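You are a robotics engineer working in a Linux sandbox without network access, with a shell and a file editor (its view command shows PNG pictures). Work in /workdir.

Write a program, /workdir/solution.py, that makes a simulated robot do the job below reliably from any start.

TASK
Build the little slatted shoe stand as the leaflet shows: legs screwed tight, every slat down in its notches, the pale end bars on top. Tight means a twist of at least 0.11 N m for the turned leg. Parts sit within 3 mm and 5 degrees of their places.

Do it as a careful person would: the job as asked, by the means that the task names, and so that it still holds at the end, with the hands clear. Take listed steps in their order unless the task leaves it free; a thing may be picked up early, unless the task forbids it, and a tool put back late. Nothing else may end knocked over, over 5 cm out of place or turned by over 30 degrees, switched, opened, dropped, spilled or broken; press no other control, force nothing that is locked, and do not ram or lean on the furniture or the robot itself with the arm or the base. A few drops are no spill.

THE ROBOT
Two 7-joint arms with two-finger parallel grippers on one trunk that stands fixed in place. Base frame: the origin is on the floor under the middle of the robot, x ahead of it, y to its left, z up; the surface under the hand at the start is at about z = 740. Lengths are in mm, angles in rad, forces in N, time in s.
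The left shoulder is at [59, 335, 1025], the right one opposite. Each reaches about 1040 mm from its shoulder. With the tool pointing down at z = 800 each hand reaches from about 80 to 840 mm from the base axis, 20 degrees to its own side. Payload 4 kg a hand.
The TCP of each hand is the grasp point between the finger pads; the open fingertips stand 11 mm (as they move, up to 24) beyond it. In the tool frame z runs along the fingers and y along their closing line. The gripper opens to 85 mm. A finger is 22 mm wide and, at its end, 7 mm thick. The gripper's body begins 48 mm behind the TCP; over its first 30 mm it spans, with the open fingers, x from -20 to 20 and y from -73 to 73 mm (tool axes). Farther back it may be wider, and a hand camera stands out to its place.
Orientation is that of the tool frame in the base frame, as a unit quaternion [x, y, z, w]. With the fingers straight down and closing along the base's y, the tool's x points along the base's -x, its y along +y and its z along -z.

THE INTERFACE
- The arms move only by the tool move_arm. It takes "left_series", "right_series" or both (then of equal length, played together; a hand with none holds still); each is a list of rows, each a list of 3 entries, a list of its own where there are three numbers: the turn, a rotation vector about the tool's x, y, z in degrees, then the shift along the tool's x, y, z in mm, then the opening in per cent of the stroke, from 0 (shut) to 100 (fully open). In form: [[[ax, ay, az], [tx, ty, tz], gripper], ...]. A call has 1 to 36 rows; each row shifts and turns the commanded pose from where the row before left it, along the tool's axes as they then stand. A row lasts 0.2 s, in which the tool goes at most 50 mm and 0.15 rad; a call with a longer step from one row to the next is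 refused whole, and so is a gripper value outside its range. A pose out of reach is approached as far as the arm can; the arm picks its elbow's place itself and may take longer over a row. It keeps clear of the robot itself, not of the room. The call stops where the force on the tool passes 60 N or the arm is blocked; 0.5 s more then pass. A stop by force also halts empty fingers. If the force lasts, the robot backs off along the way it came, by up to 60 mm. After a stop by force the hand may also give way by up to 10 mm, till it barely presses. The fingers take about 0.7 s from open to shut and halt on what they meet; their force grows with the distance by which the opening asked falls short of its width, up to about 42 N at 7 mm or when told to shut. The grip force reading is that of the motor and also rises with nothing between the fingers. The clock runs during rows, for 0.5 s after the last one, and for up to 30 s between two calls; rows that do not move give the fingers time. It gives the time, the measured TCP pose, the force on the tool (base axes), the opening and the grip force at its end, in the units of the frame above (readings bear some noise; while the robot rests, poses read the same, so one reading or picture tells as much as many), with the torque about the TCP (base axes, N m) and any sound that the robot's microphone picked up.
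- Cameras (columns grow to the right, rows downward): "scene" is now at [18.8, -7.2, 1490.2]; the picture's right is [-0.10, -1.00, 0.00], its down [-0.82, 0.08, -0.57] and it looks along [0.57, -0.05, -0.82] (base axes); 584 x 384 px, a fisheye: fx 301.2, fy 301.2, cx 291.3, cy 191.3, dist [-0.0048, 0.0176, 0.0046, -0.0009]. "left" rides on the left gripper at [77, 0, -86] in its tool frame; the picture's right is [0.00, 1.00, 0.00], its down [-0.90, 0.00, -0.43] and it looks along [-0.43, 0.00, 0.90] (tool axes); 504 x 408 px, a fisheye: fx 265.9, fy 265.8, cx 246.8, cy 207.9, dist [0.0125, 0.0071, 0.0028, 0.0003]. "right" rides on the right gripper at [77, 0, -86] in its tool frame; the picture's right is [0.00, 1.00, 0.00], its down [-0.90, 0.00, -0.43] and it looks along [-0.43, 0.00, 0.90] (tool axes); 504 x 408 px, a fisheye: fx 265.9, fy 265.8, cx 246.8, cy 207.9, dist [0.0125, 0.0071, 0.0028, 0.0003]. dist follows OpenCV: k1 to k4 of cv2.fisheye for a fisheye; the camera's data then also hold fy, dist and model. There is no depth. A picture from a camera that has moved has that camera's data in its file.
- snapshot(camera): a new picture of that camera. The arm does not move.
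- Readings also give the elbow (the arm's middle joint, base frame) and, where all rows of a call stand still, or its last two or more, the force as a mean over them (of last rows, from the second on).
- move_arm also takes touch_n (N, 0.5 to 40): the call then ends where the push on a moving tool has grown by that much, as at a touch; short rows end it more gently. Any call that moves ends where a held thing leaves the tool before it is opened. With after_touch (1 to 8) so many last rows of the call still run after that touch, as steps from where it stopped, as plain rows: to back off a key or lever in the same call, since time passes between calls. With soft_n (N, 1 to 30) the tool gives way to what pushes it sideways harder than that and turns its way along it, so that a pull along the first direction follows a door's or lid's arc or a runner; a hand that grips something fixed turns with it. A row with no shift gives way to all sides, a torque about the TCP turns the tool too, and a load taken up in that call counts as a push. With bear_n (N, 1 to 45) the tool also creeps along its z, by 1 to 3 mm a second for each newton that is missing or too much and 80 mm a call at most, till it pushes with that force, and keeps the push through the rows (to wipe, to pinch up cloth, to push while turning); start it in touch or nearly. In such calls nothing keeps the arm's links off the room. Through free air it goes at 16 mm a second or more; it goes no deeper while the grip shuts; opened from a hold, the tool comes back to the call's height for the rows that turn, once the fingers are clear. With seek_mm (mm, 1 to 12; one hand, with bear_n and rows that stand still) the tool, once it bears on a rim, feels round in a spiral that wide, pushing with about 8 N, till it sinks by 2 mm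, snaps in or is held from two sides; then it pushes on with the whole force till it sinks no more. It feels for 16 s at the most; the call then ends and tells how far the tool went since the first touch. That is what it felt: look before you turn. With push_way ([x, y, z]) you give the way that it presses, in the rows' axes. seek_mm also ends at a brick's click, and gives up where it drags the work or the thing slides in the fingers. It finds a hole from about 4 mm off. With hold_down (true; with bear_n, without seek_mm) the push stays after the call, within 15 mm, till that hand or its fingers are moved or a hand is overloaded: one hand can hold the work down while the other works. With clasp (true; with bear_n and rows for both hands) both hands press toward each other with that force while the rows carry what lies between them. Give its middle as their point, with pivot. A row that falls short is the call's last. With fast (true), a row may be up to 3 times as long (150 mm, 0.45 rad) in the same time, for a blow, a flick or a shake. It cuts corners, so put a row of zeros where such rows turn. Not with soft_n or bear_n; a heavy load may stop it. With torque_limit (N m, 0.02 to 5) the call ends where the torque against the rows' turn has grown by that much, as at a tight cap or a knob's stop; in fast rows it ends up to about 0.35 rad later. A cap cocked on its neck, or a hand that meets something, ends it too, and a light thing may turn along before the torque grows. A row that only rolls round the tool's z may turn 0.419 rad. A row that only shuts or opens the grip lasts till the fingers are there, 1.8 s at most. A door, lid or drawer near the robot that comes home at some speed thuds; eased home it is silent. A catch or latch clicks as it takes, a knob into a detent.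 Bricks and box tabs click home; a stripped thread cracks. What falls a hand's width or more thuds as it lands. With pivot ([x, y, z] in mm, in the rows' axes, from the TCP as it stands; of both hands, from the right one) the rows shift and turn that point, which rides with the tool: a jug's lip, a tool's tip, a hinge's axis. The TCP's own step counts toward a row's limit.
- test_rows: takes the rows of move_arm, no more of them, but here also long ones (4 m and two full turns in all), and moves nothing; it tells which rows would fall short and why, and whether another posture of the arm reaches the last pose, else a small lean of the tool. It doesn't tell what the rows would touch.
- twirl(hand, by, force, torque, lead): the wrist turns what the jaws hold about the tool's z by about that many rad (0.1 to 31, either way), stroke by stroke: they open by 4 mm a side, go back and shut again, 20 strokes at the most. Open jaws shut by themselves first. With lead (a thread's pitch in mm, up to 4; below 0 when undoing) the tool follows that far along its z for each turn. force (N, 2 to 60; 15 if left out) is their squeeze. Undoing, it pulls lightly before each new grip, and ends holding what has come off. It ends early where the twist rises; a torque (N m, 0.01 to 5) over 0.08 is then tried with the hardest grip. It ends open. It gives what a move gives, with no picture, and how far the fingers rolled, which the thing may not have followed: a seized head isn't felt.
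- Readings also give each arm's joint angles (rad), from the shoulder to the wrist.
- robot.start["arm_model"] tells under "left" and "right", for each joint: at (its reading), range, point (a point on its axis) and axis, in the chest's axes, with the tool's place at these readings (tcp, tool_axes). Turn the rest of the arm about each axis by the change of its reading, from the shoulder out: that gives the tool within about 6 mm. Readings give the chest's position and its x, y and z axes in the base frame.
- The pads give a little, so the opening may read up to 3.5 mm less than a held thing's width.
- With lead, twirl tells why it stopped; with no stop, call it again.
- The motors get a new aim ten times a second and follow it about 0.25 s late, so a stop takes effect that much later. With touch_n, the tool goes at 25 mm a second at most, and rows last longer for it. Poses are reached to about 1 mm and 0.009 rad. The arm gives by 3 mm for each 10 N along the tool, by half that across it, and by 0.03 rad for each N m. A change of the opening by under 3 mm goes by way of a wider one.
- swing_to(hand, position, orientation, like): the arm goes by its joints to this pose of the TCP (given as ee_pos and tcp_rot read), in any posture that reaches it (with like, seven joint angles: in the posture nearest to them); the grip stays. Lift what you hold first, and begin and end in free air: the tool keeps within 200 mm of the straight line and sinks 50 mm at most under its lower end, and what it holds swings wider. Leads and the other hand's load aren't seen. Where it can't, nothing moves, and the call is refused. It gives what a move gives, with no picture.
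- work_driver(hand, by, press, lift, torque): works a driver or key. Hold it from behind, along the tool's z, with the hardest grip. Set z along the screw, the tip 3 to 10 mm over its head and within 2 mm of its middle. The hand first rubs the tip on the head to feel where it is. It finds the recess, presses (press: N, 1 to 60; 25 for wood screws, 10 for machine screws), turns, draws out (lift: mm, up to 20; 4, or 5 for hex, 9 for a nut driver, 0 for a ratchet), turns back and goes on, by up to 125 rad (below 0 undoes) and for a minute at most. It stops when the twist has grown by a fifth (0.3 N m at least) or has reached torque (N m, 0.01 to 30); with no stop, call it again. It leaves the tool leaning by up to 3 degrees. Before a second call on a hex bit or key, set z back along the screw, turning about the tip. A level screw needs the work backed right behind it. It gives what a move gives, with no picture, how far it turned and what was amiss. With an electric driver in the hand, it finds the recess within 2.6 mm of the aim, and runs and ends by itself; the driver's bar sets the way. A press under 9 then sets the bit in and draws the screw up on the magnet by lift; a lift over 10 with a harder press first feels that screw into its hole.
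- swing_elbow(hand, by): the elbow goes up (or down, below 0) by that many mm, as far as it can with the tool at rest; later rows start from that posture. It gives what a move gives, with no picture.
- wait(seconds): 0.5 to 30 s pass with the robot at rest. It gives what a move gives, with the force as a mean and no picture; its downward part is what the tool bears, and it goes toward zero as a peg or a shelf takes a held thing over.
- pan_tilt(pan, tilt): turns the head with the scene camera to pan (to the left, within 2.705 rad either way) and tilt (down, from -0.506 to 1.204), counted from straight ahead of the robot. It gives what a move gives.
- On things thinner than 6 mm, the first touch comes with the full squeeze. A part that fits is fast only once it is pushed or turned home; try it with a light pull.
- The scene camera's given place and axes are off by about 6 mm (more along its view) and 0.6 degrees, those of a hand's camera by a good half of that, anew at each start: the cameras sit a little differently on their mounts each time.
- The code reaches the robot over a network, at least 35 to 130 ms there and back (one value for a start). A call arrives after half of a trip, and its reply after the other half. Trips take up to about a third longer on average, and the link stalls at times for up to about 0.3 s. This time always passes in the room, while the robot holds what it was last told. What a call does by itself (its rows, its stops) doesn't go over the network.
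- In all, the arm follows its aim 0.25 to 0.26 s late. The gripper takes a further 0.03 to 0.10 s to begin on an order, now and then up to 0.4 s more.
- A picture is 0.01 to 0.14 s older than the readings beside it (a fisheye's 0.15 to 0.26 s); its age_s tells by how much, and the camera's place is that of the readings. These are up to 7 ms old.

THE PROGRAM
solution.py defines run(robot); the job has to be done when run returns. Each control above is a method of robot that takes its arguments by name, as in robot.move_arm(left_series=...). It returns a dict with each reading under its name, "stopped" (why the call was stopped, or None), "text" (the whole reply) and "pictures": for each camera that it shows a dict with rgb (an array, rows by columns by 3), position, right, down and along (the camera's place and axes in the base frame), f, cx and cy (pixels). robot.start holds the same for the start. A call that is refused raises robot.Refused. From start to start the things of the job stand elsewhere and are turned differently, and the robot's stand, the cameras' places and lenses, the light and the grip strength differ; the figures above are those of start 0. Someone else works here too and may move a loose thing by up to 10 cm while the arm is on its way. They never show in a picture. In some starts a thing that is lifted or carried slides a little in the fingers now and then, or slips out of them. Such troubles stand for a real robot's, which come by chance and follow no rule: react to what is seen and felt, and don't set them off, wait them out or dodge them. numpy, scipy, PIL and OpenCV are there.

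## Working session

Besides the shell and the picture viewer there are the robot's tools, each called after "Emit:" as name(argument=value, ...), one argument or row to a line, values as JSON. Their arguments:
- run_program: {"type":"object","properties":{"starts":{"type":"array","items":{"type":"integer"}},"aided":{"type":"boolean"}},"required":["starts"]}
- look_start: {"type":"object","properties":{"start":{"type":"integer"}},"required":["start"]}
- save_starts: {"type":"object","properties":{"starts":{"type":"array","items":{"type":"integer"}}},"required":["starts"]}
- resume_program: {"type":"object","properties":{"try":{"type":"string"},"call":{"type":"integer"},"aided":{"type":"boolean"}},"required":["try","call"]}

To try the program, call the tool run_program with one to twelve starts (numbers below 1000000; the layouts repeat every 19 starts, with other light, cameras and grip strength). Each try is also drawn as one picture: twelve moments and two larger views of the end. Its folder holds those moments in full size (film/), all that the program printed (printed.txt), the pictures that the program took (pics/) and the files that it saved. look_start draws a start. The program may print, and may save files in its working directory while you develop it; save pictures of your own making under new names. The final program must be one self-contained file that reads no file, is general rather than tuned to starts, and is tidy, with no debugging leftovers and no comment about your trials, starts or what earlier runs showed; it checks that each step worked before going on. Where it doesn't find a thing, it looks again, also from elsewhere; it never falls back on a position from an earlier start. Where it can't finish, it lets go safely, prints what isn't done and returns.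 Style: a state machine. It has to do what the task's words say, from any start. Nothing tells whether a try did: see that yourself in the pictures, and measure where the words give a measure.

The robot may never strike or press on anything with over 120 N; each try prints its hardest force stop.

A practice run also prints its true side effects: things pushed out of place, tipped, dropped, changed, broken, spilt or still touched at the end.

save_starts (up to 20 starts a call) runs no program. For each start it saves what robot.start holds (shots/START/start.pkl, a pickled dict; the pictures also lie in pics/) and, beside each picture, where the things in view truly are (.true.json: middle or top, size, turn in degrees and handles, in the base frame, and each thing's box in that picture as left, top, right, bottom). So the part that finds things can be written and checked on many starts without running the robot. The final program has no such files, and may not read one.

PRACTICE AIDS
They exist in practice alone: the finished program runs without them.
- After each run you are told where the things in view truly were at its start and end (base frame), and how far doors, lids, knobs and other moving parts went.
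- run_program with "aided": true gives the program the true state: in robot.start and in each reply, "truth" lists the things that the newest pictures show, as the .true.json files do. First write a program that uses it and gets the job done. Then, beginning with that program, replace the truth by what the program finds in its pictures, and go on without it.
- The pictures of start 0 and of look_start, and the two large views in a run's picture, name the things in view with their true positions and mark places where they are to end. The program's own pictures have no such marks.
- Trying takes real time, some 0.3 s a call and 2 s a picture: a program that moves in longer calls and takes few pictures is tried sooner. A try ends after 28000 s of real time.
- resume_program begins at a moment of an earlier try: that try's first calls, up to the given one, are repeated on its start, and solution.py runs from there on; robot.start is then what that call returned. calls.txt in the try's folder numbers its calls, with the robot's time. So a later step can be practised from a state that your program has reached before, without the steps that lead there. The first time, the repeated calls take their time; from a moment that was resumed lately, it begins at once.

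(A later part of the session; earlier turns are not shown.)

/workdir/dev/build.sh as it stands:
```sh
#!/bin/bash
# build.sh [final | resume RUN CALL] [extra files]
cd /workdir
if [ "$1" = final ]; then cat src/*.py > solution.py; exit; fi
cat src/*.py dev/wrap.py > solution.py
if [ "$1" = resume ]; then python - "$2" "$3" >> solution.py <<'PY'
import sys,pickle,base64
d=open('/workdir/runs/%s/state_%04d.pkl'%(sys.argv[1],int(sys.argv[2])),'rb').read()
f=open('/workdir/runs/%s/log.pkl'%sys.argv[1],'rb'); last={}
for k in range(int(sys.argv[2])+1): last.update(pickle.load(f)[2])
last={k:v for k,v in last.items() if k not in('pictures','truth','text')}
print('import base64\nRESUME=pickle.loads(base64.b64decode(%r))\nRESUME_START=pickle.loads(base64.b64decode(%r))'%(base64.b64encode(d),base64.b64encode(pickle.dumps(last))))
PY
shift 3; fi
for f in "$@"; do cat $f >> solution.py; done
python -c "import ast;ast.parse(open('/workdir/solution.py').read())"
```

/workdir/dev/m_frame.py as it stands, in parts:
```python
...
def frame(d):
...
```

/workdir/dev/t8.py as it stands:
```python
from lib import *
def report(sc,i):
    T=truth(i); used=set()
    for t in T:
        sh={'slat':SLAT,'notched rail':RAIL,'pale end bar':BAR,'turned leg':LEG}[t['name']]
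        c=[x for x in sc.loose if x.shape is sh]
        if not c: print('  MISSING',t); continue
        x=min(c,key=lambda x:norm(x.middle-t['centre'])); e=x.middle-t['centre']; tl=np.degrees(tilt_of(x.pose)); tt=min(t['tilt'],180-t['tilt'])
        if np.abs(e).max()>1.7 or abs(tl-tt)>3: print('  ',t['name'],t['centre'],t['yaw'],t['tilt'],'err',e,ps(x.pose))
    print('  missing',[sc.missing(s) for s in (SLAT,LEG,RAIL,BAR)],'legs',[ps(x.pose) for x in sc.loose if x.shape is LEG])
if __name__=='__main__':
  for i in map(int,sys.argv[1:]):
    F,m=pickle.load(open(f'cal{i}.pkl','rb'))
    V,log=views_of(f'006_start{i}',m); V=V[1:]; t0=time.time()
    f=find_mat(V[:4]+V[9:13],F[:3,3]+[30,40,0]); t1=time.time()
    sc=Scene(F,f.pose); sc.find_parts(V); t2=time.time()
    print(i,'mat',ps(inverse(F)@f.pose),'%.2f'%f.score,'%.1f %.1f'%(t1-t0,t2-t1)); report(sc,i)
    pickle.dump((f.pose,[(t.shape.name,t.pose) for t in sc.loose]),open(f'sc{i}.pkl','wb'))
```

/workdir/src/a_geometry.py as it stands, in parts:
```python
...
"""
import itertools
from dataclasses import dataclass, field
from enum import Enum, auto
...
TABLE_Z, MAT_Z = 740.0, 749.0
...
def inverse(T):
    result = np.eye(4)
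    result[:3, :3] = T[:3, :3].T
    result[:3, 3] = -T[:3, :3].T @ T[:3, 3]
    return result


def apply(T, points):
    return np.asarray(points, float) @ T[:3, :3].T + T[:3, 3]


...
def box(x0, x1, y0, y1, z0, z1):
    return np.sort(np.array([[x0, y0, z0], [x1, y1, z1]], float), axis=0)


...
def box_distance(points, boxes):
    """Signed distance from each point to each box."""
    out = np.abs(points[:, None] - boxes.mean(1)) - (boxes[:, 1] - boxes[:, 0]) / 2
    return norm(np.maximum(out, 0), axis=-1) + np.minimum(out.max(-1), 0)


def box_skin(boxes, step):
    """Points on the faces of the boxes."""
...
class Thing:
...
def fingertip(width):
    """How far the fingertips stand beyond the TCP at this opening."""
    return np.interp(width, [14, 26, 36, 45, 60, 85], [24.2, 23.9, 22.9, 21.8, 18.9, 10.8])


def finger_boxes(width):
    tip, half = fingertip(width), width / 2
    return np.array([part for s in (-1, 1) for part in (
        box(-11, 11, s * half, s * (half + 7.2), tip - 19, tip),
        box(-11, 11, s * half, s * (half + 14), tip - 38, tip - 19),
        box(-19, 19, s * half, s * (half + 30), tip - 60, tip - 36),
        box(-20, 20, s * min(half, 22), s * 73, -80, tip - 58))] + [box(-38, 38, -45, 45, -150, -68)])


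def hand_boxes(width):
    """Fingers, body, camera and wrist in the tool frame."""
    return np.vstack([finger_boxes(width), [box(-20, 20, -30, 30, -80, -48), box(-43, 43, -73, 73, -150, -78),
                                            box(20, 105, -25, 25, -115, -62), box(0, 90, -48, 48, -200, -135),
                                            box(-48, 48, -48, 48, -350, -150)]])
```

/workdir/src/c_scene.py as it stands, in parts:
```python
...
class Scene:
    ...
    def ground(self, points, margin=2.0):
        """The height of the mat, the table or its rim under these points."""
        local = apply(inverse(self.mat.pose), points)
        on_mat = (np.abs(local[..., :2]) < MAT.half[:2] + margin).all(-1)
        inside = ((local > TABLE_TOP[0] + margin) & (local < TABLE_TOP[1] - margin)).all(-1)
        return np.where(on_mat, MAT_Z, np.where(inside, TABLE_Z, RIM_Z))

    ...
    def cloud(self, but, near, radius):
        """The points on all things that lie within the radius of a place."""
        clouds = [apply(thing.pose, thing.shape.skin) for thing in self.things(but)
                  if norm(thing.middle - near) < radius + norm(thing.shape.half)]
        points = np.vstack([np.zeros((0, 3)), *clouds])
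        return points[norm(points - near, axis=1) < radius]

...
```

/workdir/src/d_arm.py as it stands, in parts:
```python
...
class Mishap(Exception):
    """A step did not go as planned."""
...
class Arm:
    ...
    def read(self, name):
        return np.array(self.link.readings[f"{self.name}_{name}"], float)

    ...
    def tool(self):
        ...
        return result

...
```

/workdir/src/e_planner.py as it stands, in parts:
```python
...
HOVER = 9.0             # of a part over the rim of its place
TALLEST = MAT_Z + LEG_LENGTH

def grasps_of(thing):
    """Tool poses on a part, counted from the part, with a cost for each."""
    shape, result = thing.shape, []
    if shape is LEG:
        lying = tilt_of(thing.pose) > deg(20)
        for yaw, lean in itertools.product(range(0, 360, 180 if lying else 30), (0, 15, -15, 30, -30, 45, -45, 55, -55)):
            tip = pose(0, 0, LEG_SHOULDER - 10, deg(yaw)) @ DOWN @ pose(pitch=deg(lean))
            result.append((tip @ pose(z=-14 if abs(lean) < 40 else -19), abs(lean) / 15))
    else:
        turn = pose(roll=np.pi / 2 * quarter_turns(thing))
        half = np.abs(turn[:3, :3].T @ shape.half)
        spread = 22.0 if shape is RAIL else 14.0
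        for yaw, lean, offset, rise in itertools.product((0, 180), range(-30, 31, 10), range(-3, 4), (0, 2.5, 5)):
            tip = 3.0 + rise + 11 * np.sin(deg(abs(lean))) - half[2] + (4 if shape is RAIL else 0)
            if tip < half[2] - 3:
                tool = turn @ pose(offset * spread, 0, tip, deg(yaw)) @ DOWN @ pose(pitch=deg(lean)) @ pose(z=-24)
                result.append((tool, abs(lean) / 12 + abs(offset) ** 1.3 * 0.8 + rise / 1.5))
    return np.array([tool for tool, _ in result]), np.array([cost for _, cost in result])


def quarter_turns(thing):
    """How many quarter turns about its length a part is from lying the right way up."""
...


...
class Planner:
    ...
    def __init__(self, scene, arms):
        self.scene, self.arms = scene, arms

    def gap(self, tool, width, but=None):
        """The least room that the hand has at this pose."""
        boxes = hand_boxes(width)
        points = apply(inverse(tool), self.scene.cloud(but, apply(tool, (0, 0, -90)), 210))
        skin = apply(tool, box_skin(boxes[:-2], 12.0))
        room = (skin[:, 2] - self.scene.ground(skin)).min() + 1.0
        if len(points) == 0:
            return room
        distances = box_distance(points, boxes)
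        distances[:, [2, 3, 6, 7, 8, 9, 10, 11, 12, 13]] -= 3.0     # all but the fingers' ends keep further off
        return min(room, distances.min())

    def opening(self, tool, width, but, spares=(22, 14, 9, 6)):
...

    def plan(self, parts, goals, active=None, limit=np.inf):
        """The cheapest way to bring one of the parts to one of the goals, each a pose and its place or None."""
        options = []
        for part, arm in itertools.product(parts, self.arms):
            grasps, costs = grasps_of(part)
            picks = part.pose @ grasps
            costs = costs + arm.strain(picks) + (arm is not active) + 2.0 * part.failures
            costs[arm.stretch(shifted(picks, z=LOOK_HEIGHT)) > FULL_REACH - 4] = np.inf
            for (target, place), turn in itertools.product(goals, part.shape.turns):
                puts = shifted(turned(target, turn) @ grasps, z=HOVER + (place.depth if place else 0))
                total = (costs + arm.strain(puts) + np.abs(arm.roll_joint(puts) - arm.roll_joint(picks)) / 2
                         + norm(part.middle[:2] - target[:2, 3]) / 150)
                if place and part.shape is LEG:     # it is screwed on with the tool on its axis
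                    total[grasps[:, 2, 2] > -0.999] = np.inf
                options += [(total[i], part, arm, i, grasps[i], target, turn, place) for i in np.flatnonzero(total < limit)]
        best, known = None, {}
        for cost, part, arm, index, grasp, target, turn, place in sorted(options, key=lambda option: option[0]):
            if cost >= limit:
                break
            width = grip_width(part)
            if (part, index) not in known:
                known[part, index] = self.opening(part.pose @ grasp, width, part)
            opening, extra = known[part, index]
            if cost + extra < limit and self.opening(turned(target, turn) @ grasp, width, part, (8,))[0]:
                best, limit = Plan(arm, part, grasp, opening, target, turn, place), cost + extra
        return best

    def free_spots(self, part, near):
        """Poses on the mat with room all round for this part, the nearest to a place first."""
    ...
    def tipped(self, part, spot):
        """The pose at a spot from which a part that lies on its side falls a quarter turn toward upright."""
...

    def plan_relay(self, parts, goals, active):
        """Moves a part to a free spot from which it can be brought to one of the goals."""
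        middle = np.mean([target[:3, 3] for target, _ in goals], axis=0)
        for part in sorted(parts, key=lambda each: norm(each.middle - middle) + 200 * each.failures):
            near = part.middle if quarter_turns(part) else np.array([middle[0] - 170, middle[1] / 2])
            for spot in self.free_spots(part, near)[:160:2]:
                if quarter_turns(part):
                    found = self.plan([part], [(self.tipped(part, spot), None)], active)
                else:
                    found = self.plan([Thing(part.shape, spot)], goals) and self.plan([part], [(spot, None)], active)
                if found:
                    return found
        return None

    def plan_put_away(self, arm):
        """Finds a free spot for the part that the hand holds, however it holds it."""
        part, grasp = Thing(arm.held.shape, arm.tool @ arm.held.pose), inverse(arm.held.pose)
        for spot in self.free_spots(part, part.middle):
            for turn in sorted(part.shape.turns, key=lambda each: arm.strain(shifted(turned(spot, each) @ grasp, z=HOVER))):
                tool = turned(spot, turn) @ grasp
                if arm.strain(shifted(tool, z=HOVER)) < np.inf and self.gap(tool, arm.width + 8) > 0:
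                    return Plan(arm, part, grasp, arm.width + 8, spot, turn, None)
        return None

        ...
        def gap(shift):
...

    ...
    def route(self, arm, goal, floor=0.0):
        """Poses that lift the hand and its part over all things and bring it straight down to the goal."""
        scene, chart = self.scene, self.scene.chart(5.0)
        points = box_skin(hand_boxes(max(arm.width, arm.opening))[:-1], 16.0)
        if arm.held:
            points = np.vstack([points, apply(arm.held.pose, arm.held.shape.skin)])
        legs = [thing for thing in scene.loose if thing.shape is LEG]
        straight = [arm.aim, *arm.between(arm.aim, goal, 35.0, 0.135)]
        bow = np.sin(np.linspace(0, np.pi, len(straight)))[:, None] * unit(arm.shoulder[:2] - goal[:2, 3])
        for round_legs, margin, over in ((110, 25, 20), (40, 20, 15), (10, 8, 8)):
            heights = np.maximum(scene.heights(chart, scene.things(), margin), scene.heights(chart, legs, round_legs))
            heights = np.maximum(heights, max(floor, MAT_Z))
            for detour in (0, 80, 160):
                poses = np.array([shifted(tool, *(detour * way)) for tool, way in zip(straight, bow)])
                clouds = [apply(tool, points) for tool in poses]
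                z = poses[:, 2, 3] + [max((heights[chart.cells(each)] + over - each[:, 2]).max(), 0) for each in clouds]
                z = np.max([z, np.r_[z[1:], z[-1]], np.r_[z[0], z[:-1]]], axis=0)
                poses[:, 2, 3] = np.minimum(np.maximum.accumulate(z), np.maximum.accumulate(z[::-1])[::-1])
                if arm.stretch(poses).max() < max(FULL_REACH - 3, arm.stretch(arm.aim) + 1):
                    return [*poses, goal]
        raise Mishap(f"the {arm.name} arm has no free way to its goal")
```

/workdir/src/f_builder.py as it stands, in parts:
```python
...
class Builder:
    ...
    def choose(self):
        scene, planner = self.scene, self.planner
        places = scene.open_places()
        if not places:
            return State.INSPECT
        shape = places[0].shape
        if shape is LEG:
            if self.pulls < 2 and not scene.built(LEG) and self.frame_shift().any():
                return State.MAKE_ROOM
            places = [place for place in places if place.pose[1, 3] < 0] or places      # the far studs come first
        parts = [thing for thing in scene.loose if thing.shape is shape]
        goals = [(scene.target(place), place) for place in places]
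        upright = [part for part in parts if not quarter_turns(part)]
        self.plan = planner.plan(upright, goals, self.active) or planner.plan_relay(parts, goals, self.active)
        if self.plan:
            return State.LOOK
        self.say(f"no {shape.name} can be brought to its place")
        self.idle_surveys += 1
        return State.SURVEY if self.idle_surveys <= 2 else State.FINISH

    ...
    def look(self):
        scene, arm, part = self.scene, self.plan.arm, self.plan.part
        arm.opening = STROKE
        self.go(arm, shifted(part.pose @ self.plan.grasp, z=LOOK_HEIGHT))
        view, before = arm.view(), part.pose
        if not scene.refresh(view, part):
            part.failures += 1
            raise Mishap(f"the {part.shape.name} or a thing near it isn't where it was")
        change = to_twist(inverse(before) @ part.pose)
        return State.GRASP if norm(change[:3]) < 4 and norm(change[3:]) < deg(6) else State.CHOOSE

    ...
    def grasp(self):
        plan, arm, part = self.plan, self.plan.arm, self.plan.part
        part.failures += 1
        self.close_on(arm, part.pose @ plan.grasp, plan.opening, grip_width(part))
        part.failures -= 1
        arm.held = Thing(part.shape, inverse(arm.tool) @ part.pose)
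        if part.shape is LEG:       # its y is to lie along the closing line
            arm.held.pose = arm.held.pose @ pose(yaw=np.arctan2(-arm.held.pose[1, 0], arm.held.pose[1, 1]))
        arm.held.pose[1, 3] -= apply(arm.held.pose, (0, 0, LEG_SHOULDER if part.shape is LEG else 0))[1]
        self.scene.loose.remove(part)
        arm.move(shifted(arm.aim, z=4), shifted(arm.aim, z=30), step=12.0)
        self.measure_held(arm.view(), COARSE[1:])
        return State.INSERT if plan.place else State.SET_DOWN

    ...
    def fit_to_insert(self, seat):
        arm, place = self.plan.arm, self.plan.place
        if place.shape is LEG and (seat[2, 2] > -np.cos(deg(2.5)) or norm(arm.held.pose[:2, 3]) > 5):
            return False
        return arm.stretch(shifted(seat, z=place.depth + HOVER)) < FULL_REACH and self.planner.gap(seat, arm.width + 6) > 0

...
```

```bash
cd /workdir && python - <<'EOF'
p='src/e_planner.py'; s=open(p).read()
s=s.replace("range(-3, 4), (0, 2.5, 5)):","range(-3, 4), (0, 2.5, 5, 9, 13)):")
s=s.replace('''        boxes = hand_boxes(width)
        points = apply(inverse(tool), self.scene.cloud(but, apply(tool, (0, 0, -90)), 210))
        skin = apply(tool, box_skin(boxes[:-2], 12.0))
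        room = (skin[:, 2] - self.scene.ground(skin)).min() + 1.0
        if len(points) == 0:
            return room
        distances = box_distance(points, boxes)
        distances[:, [2, 3, 6, 7, 8, 9, 10, 11, 12, 13]] -= 3.0     # all but the fingers' ends keep further off
        return min(room, distances.min())
''','''        skin = apply(tool, hand_skin(round(width)))
        skin = skin[skin[:, 2] < MAT_Z + 10]
        room = (skin[:, 2] - self.scene.ground(skin)).min(initial=10.0) + 1.0
        if room < 0:
            return room
        points = self.scene.cloud(but, apply(tool, (0, 0, -90)), 210)
        points = apply(inverse(tool), points[points[:, 2] > tool[2, 3] - 50])
        distances = box_distance(points[(np.abs(points[:, :2]) < (115, 83)).all(1)], hand_boxes(width))
        distances[:, 4:] -= 3.0     # all but the fingers' ends keep further off
        return min(room, distances.min(initial=np.inf))
''')
s=s.replace("points = box_skin(hand_boxes(max(arm.width, arm.opening))[:-1], 16.0)","points = hand_skin(round(max(arm.width, arm.opening)))")
s=s.replace('''    def plan(self, parts, goals, active=None, limit=np.inf):
        """The cheapest way to bring one of the parts to one of the goals, each a pose and its place or None."""
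        options = []
''','''    def plan(self, parts, goals, active=None):
        """The cheapest way to bring one of the parts to one of the goals, each a pose and its place or None."""
        options, limit = [], np.inf
''')
s=s.replace("        best, known = None, {}\n","        best, known = None, self.known\n")
s=s.replace("        self.scene, self.arms = scene, arms\n","        self.scene, self.arms = scene, arms\n        self.known = {}     # openings found for grasps, while the scene stays the same\n")
s=s.replace('''    def plan_relay(self''','''    def next_move(self, parts, goals, active):
        self.known = {}
        upright = [part for part in parts if not quarter_turns(part)]
        return self.plan(upright, goals, active) or self.plan_relay(parts, goals, active)

    def plan_relay(self''')
s=s.replace('''            for spot in self.free_spots(part, near)[:160:2]:
                if quarter_turns(part):
                    found = self.plan([part], [(self.tipped(part, spot), None)], active)
                else:
                    found = self.plan([Thing(part.shape, spot)], goals) and self.plan([part], [(spot, None)], active)
                if found:
                    return found
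''','''            for spot in self.free_spots(part, near)[:120:3]:
                found = self.plan([part], [(self.tipped(part, spot) if quarter_turns(part) else spot, None)], active)
                if found and (quarter_turns(part) or self.plan([Thing(part.shape, spot)], goals)):
                    return found
''')
open(p,'w').write(s)
p='src/f_builder.py'; s=open(p).read()
s=s.replace('''        upright = [part for part in parts if not quarter_turns(part)]
        self.plan = planner.plan(upright, goals, self.active) or planner.plan_relay(parts, goals, self.active)
''','''        self.plan = planner.next_move(parts, goals, self.active)
''')
open(p,'w').write(s)
p='src/a_geometry.py'; s=open(p).read()
i=s.index('def finger_boxes'); 
s=s[:i]+'''def finger_boxes(width):
    """Both fingers from their tips back to the gripper's body, in the tool frame."""
    tip, half = fingertip(width), width / 2
    links = [(11, half, half + 7.2, tip - 19, tip), (11, half, half + 14, tip - 38, tip - 19),
             (19, half, half + 30, tip - 60, tip - 36), (20, min(half, 22), 73, -80, tip - 58)]
    return np.array([box(-x, x, s * y0, s * y1, z0, z1) for x, y0, y1, z0, z1 in links for s in (-1, 1)]
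                    + [box(-38, 38, -45, 45, -150, -68)])


def hand_boxes(width):
    """Fingers, body, camera and wrist."""
    return np.vstack([finger_boxes(width), [box(-20, 20, -30, 30, -80, -48), box(-43, 43, -73, 73, -150, -78),
                                            box(20, 105, -25, 25, -115, -62), box(0, 90, -48, 48, -200, -135),
                                            box(-48, 48, -48, 48, -350, -150)]])


@functools.cache
def hand_skin(width):
    return box_skin(hand_boxes(width)[:-1], 14.0)


'''
s=s.replace("import itertools\n","import functools\nimport itertools\n")
open(p,'w').write(s)
EOF
cd dev; export OMP_NUM_THREADS=1; (python t8.py 0 5 8 > o1.txt 2>&1 &  python t8.py 11 14 15 > o2.txt 2>&1; wait); cat o1.txt o2.txt | grep -v legs;  timeout -s INT 100 python -u t11.py 0 8 2>&1 | tail -34
```

```text
0 mat 0.2 -10.0 -36.5 | 0.0 -0.0 0.0 0.59 0.3 36.7
   slat [478.0, 466.0, 753.0] -89.0 90 err [ 0.85 -5.48  2.01] 478.9 460.5 755.0 | 0.9 0.2 12.0
5 mat -0.3 -9.9 -36.2 | 0.1 0.0 -0.0 0.62 0.6 37.8
   pale end bar [571.0, -304.0, 755.0] 0.0 0 err [-1.04  1.72  0.46] 570.0 -302.3 755.5 | -0.1 -0.0 -0.0
   slat [392.0, 461.0, 751.0] -90.0 24 err [ 0.03  0.81 -2.59] 392.0 461.8 748.4 | -0.5 -0.2 -22.4
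8 mat -0.5 -9.4 -35.9 | -0.0 0.0 -0.0 0.51 0.6 35.0
   notched rail [550.0, -552.0, 758.0] 15.0 7 err [-0.13 -1.25 -1.79] 549.9 -553.3 756.2 | 14.8 -1.9 5.8
   slat [692.0, 388.0, 756.0] -152.0 0 err [-0.3   0.16 -2.82] 691.7 388.2 753.2 | 117.6 0.8 -2.0
   slat [448.0, 240.0, 756.0] 72.0 0 err [-0.68 -0.99 -1.77] 447.3 239.0 754.2 | 161.5 0.8 -0.3
   slat [597.0, 334.0, 756.0] 175.0 0 err [-0.7   0.26 -3.91] 596.3 334.3 752.1 | 85.0 0.3 2.5
11 mat -0.7 -9.6 -36.8 | -0.1 0.0 0.0 0.51 0.4 32.6
14 mat 0.4 -9.9 -36.4 | -0.0 -0.0 -0.0 0.54 0.6 37.0
   slat [487.0, -525.0, 756.0] 90.0 0 err [-0.44 -1.11 -1.99] 486.6 -526.1 754.0 | 0.4 -0.0 -2.1
   turned leg [442.0, 387.0, 828.0] -91.0 0 err [-1.78 -0.13  0.73] 440.3 386.9 749.2 | -0.0 -0.1 -0.0
15 mat -1.0 -9.8 -36.3 | -0.1 0.0 -0.0 0.54 0.6 35.7
   notched rail [451.0, -473.0, 757.0] -158.0 4 err [-1.75  0.07 -1.3 ] 449.2 -472.9 755.7 | -158.2 1.9 -3.1
   slat [237.0, 62.0, 752.0] 180.0 31 err [-1.24  0.5  -1.81] 235.8 62.5 750.2 | 89.9 0.0 -25.9
   slat [338.0, -176.0, 756.0] -90.0 0 err [-1.72  0.26 -0.03] 336.3 -175.7 756.0 | 0.5 0.0 0.0
  right upper slat 1  from  439 -226 g -0.0 0.0 20.0 | 0.0 -0.0 0.0 op 48 st 399 639 q7  -26  -30 n10 zmax 994  0.5s 0.0s
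  right upper slat 3  from  456  185 g 0.0 -0.0 20.0 | 180.0 -0.0 0.0 op 48 st 657 673 q7  -46  -38 n12 zmax 994  0.4s 0.0s
  right upper slat 2  from  439 -292 g 0.0 -0.0 20.0 | 180.0 -0.0 0.0 op 48 st 387 655 q7  -16  -34 n12 zmax 994  0.3s 0.0s
  left  upper slat 6  from  447  292 g -0.0 0.0 20.0 | 0.0 -0.0 0.0 op 48 st 395 652 q7  -15  -34 n11 zmax 994  0.2s 0.0s
  left  upper slat 5  from  439  367 g 0.0 -0.0 20.0 | 180.0 -0.0 0.0 op 48 st 386 669 q7   -5  -37 n14 zmax 994  0.2s 0.0s
  left  upper slat 4  from  479  461 g -14.0 -0.0 25.0 | 180.0 -0.0 0.0 op 48 st 416 680 q7   -3  -41 n17 zmax 1000  0.1s 0.0s
Traceback (most recent call last):
  File "/workdir/dev/t11.py", line 13, in <module>
    t0=time.time(); st=b.choose(); dt=time.time()-t0
                       ~~~~~~~~^^
  File "/workdir/src/f_builder.py", line 167, in choose
    self.plan = planner.next_move(parts, goals, self.active)
                ~~~~~~~~~~~~~~~~~^^^^^^^^^^^^^^^^^^^^^^^^^^^
  File "/workdir/src/e_planner.py", line 125, in next_move
    return self.plan(upright, goals, active) or self.plan_relay(parts, goals, active)
                                                ~~~~~~~~~~~~~~~^^^^^^^^^^^^^^^^^^^^^^
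  File "/workdir/src/e_planner.py", line 134, in plan_relay
    if found and (quarter_turns(part) or self.plan([Thing(part.shape, spot)], goals)):
                                         ~~~~~~~~~^^^^^^^^^^^^^^^^^^^^^^^^^^^^^^^^^^
  File "/workdir/src/e_planner.py", line 96, in plan
    known[part, index] = self.opening(part.pose @ grasp, width, part)
                         ~~~~~~~~~~~~^^^^^^^^^^^^^^^^^^^^^^^^^^^^^^^^
  File "/workdir/src/e_planner.py", line 71, in opening
    if self.gap(tool, width + spare, but) > min(spare / 3, 3.0) and self.gap(tool, width, but) > 2.0:
       ~~~~~~~~^^^^^^^^^^^^^^^^^^^^^^^^^^
  File "/workdir/src/e_planner.py", line 64, in gap
    distances = box_distance(points[(np.abs(points[:, :2]) < (115, 83)).all(1)], hand_boxes(width))
  File "/workdir/src/a_geometry.py", line 104, in box_distance
    return norm(np.maximum(out, 0), axis=-1) + np.minimum(out.max(-1), 0)
           ~~~~^^^^^^^^^^^^^^^^^^^^^^^^^^^^^
KeyboardInterrupt
```

```bash
cd /workdir && python - <<'EOF'
p='src/e_planner.py'; s=open(p).read()
s=s.replace("width, part, (8,))[0]","width, part, (RELEASE,))[0]").replace("arm.width + 8","arm.width + RELEASE")
s=s.replace("TALLEST = ","RELEASE = 5.0           # by which the fingers open to let go\nTALLEST = ")
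open(p,'w').write(s)
p='src/f_builder.py'; s=open(p).read()
s=s.replace("arm.width + 8","arm.width + RELEASE").replace("self.planner.gap(seat, arm.width + 6) > 0","self.planner.gap(seat, arm.width) > 0")
s=s.replace('''            part.failures += 1
            raise Mishap(f"the {part.shape.name} or a thing near it isn't where it was")''','''            scene.loose.remove(part)
            raise Mishap(f"the {part.shape.name} isn't where it was")''')
open(p,'w').write(s)
EOF
cd dev; export OMP_NUM_THREADS=1; timeout -s INT 200 python -u t11.py 8 15 2>&1 | tail -54; ./build.sh
```

```text
start 8
  right lower slat 1  from  488 -210 g 0.0 -0.0 20.0 | 180.0 -0.0 0.0 op 48 st 450 635 q7  -27  -25 n8 zmax 847  1.1s 0.0s
  right lower slat 2  from  488 -144 g 0.0 -0.0 20.0 | 180.0 -0.0 0.0 op 48 st 472 650 q7  -34  -30 n8 zmax 842  0.8s 0.0s
  right lower slat 3  from  488  -79 g 0.0 -0.0 20.0 | 180.0 -0.0 0.0 op 48 st 503 669 q7  -41  -34 n8 zmax 842  0.8s 0.0s
  right lower slat 4  from  488   53 g -14.0 0.0 20.0 | 0.0 -0.0 0.0 op 48 st 571 678 q7  127  142 n8 zmax 955  0.7s 0.0s
  left  lower slat 5  from  492  151 g -0.0 0.0 20.0 | 0.0 -0.0 0.0 op 48 st 475 684 q7  123  143 n9 zmax 955  0.6s 0.0s
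  shift [-36.  12.]
  left  leg 4         from  635  146 g 0.0 0.0 121.0 | -150.0 -0.0 0.0 op 50 st 625 702 q7  -58  -61 n5 zmax 941  0.3s 0.0s
  left  @490,-98      from  513  315 g 0.0 0.0 121.0 | -150.0 -0.0 0.0 op 50 st 480 630 q7  -43  -55 n14 zmax 1049  0.5s 0.0s
  right leg 3         from  490  -98 g 0.0 0.0 121.0 | -150.0 -0.0 0.0 op 50 st 515 672 q7   81   68 n9 zmax 941  0.1s 0.0s
  left  leg 2         from  431  326 g 0.0 0.0 121.0 | -150.0 -0.0 0.0 op 50 st 403 597 q7  -41  -35 n10 zmax 1047  0.1s 0.0s
  left  @440,-98      from  540  392 g 0.0 0.0 121.0 | -150.0 -0.0 0.0 op 50 st 509 597 q7  -33  -29 n17 zmax 905  0.3s 0.0s
  right leg 1         from  440  -98 g 0.0 0.0 121.0 | -150.0 -0.0 0.0 op 50 st 474 561 q7   78   66 n7 zmax 941  0.0s 0.0s
  right rail 1        from  729 -427 g 0.0 -0.0 20.0 | 180.0 -0.0 0.0 op 52 st 678 622 q7   -0 -129 n15 zmax 998  0.2s 0.0s
  right rail 2        from  550 -553 g -26.2 0.0 21.5 | 0.0 -10.0 0.0 op 52 st 495 696 q7 -142 -118 n18 zmax 1000  0.1s 0.0s
  right upper slat 3  from  455  -20 g 0.0 -0.0 20.0 | 180.0 -0.0 0.0 op 48 st 511 668 q7  -44  -34 n9 zmax 974  0.5s 0.0s
  right upper slat 1  from  488 -343 g 0.0 -0.0 20.0 | 180.0 -0.0 0.0 op 48 st 432 639 q7   -9  -27 n10 zmax 994  0.5s 0.0s
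  right upper slat 2  from  487 -277 g -0.0 0.0 20.0 | 0.0 -0.0 0.0 op 48 st 435 652 q7  163  149 n10 zmax 994  0.4s 0.0s
  left  upper slat 6  from  447  239 g -0.0 0.0 20.0 | 0.0 -0.0 0.0 op 48 st 399 677 q7   -6  -36 n11 zmax 994  0.3s 0.0s
  left  upper slat 5  from  692  388 g -14.0 0.0 22.5 | 0.0 -0.0 0.0 op 48 st 630 686 q7   56  140 n18 zmax 997  0.5s 0.0s
  left  upper slat 4  from  596  334 g -4.2 0.0 26.5 | 0.0 -10.0 0.0 op 48 st 552 674 q7   79  134 n14 zmax 1001  0.4s 0.0s
  right end bar 1     from  670 -354 g 0.0 -0.0 20.5 | 180.0 -0.0 0.0 op 50 st 613 631 q7   -8  -23 n9 zmax 994  0.2s 0.0s
[     0 s] no end bar can be brought to its place
State.SURVEY
start 15
  left  lower slat 4  from  338   88 g 0.0 -0.0 20.0 | 180.0 -0.0 0.0 op 48 st 378 531 q7  -51  -39 n8 zmax 916  1.1s 0.0s
  left  lower slat 1  from  337  -44 g -0.0 0.0 20.0 | 0.0 -0.0 0.0 op 48 st 474 616 q7  117  129 n8 zmax 835  0.9s 0.0s
  left  lower slat 2  from  338   22 g -0.0 0.0 20.0 | 0.0 -0.0 0.0 op 48 st 424 585 q7  122  133 n8 zmax 842  0.8s 0.0s
  left  lower slat 5  from  341  168 g -0.0 0.0 20.0 | 0.0 -0.0 0.0 op 48 st 335 509 q7  -10  -34 n8 zmax 955  0.7s 0.0s
  left  lower slat 3  from  336 -109 g 0.0 -0.0 20.0 | 180.0 -0.0 0.0 op 48 st 528 556 q7  -67  -43 n9 zmax 842  0.6s 0.0s
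  left  leg 4         from  445  236 g 0.0 0.0 121.0 | -150.0 -0.0 0.0 op 50 st 430 574 q7  -54  -56 n7 zmax 941  0.3s 0.0s
  left  leg 3         from  625  346 g 0.0 0.0 121.0 | -150.0 -0.0 0.0 op 50 st 589 714 q7  -39  -51 n16 zmax 1088  0.1s 0.0s
  left  leg 2         from  335  430 g 0.0 0.0 121.0 | -150.0 -0.0 0.0 op 50 st 332 468 q7  -21  -31 n10 zmax 941  0.1s 0.0s
  left  leg 1         from  578  443 g 0.0 0.0 121.0 | -150.0 -0.0 0.0 op 50 st 555 632 q7  -28  -28 n19 zmax 955  0.1s 0.0s
  right rail 1        from  440 -319 g 0.0 -0.0 20.0 | 180.0 -0.0 0.0 op 52 st 384 583 q7  -13 -143 n14 zmax 998  0.2s 0.0s
  right rail 2        from  449 -473 g -0.0 0.0 20.0 | 0.0 -0.0 0.0 op 52 st 420 670 q7   34 -136 n18 zmax 1000  0.1s 0.0s
  right upper slat 1  from  336 -176 g -0.0 0.0 20.0 | 0.0 -0.0 0.0 op 48 st 323 572 q7  140  140 n10 zmax 994  0.5s 0.0s
  left  upper slat 6  from  351  325 g -0.0 0.0 20.0 | 0.0 -0.0 0.0 op 48 st 301 549 q7   55  -33 n11 zmax 994  0.3s 0.0s
  left  upper slat 2  from  297 -252 g -0.0 0.0 20.0 | 0.0 -0.0 0.0 op 48 st 636 632 q7   88  131 n12 zmax 994  0.2s 0.0s
  left  upper slat 5  from  501  505 g -0.0 0.0 20.0 | 0.0 -0.0 0.0 op 48 st 502 566 q7  104  143 n15 zmax 996  0.2s 0.0s
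  left  upper slat 4  from  326  533 g -0.0 0.0 20.0 | 0.0 -0.0 0.0 op 48 st 339 586 q7   32  -41 n18 zmax 994  0.1s 0.0s
[     0 s] no slat can be brought to its place
State.SURVEY
```

```bash
cd /workdir; ls; ls src dev runs | head -100; wc -l src/*.py; cat dev/build.sh; cat dev/wrap.py
```

```text
dev
pics
runs
shots
solution.py
src
start0
view
dev:
base.py
base2.py
build.sh
cal0.pkl
cal11.pkl
cal14.pkl
cal15.pkl
cal5.pkl
cal8.pkl
col.py
e1.py
e2.py
e3.py
e4.py
e5.py
g1.py
lib.py
m2.py
m3.py
m4.py
m5.py
m_frame.py
mont.py
o1.txt
o2.txt
sc0.pkl
sc11.pkl
sc14.pkl
sc15.pkl
sc5.pkl
sc8.pkl
t1.py
t10.py
t11.py
t2.py
t3.py
t4.py
t5.py
t6.py
t7.py
t8.py
t9.py
tk.py
wrap.py
x0.pkl

runs:
002_start0
003_start0
004_start0
005_start0
006_start0
006_start11
006_start14
006_start15
006_start5
006_start8

src:
a_geometry.py
b_vision.py
c_scene.py
d_arm.py
e_planner.py
f_builder.py
  315 src/a_geometry.py
  310 src/b_vision.py
  258 src/c_scene.py
  181 src/d_arm.py
  192 src/e_planner.py
  387 src/f_builder.py
 1643 total
#!/bin/bash
# build.sh [final | resume RUN CALL] [extra files]
cd /workdir
if [ "$1" = final ]; then cat src/*.py > solution.py; exit; fi
cat src/*.py dev/wrap.py > solution.py
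if [ "$1" = resume ]; then python - "$2" "$3" >> solution.py <<'PY'
import sys,pickle,base64
d=open('/workdir/runs/%s/state_%04d.pkl'%(sys.argv[1],int(sys.argv[2])),'rb').read()
f=open('/workdir/runs/%s/log.pkl'%sys.argv[1],'rb'); last={}
for k in range(int(sys.argv[2])+1): last.update(pickle.load(f)[2])
last={k:v for k,v in last.items() if k not in('pictures','truth','text')}
print('import base64\nRESUME=pickle.loads(base64.b64decode(%r))\nRESUME_START=pickle.loads(base64.b64decode(%r))'%(base64.b64encode(d),base64.b64encode(pickle.dumps(last))))
PY
shift 3; fi
for f in "$@"; do cat $f >> solution.py; done
python -c "import ast;ast.parse(open('/workdir/solution.py').read())"


# ===== development wrapper (not part of the final program) =====
import pickle, time, traceback
np.set_printoptions(precision=2,suppress=True,linewidth=200)
DBG=open('debug.txt','w')
def dbg(*a): print(*a,file=DBG,flush=True)
def ps(T): return '%.1f %.1f %.1f | %.1f %.1f %.1f'%(*T[:3,3],*Rotation.from_matrix(T[:3,:3]).as_euler('ZYX',degrees=True))
def tw(T): t=to_twist(T); return '%.2f %.2f %.2f | %.2f %.2f %.2f'%(*t[:3],*np.degrees(t[3:]))
class Rec:
    def __init__(s,robot):
        s.robot=robot; s.start=robot.start; s.Refused=robot.Refused; s.f=open('log.pkl','wb'); s.n=0
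        pickle.dump(('start',{},robot.start),s.f)
    def __getattr__(s,name):
        def f(**kw):
            r=getattr(s.robot,name)(**kw); s.n+=1; pickle.dump((name,kw,r),s.f); s.f.flush()
            t=' / '.join(l for l in r['text'].split('\n') if not l.startswith(('left_','right_','chest','head','time')) and 'joints allow' not in l)
            if name!='snapshot' and t.strip() and 'as much as was asked' not in t: dbg('   #%d'%s.n,name,t[:400])
            return r
        return f
def _state(name):
    f=getattr(Builder,name)
    def g(self):
        p=self.plan
        try: pickle.dump(dump(self),open('state_%04d.pkl'%REC.n,'wb')) if name=='choose' else None
        except Exception as e: dbg('dump failed',e)
        dbg('== #%d t=%.0f real=%.0f %s'%(REC.n,self.link.readings['time'],time.time()-T0,name), ('%s %s -> %s part %s grasp %s open %.0f'%(p.arm.name,p.part.shape.name,p.place.name if p.place else ps(p.target),ps(p.part.pose),ps(p.grasp@DOWN),p.opening)) if name=='look' else '')
        return f(self)
    setattr(Builder,name,g)
def dump(b):
    s=b.scene
    return dict(frame=s.frame.pose,mat=s.mat.pose,loose=[(t.shape.name,t.pose,t.failures) for t in s.loose],seated=[p.seated for p in s.places],mounts=b.link.mounts,first=b.first_frame,active=b.active and b.active.name,aims=[(a.aim,a.opening) for a in b.arms],pulls=b.pulls)
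def load(b,d):
    b.scene=s=Scene(d['frame'],d['mat']); b.planner=Planner(s,b.arms); sh={x.name:x for x in PARTS}
    s.loose=[Thing(sh[n],p,f) for n,p,f in d['loose']]
    for p,x in zip(s.places,d['seated']): p.seated=x
    b.link.mounts=d['mounts']; b.first_frame=d['first']; b.pulls=d['pulls']
    for a,(aim,o) in zip(b.arms,d['aims']):
        a.aim,a.opening=aim,o
        if a.name==d['active']: b.active=a
for _n in 'calibrate choose make_room look grasp insert screw verify set_down recover survey inspect'.split(): _state(_n)
_fit=fit
def fit(views,shape,guess,freedom,others=(),passes=COARSE,riders=()):
    f=_fit(views,shape,guess,freedom,others,passes,riders)
    if len(views)==1 or shape is FRAME or passes is FINE and freedom[2]>1: dbg('   #%d fit %s %.2f n%d'%(REC.n,shape.name,f.score,f.count),ps(f.pose),' moved',tw(inverse(guess)@f.pose))
    return f
_feel=Arm.feel
def feel(self,goal,force,step=2.0):
    r=_feel(self,goal,force,step)
    dbg('   #%d feel'%REC.n,r,'tool-goal',(self.tool-goal)[:3,3],'rot',np.degrees(to_twist(inverse(goal)@self.tool)[3:]),'F',self.read('ft_force'),'T',self.read('torque'),'z %.1f'%self.tool[2,3],'stretch %.0f'%self.stretch(self.tool),'q7 %.0f/%.0f'%(np.degrees(self.read('joint angles')[6]),np.degrees(self.roll_joint(self.tool))))
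    return r
Arm.feel=feel
_seat=Scene.seat
def seat(self,place,T):
    r=_seat(self,place,T); dbg('   seat',place.name,r,tw(inverse(self.frame.pose@place.pose)@T)); return r
Scene.seat=seat
_say=Builder.say
def say(self,text): _say(self,text); dbg('>> #%d'%REC.n,text)
Builder.say=say
def run(robot):
    global REC,T0
    REC=Rec(robot); T0=time.time()
    if RESUME:
        st=dict(RESUME_START); st.update(robot.start); REC.start=st
    b=Builder(REC)
    if RESUME:
        load(b,RESUME); b.calibrate=lambda: State.CHOOSE
    try: b.run()
    except Exception: dbg(traceback.format_exc()); raise
    finally: dbg('end real=%.0f cpu=%.0f'%(time.time()-T0,time.process_time()))
RESUME=None
```

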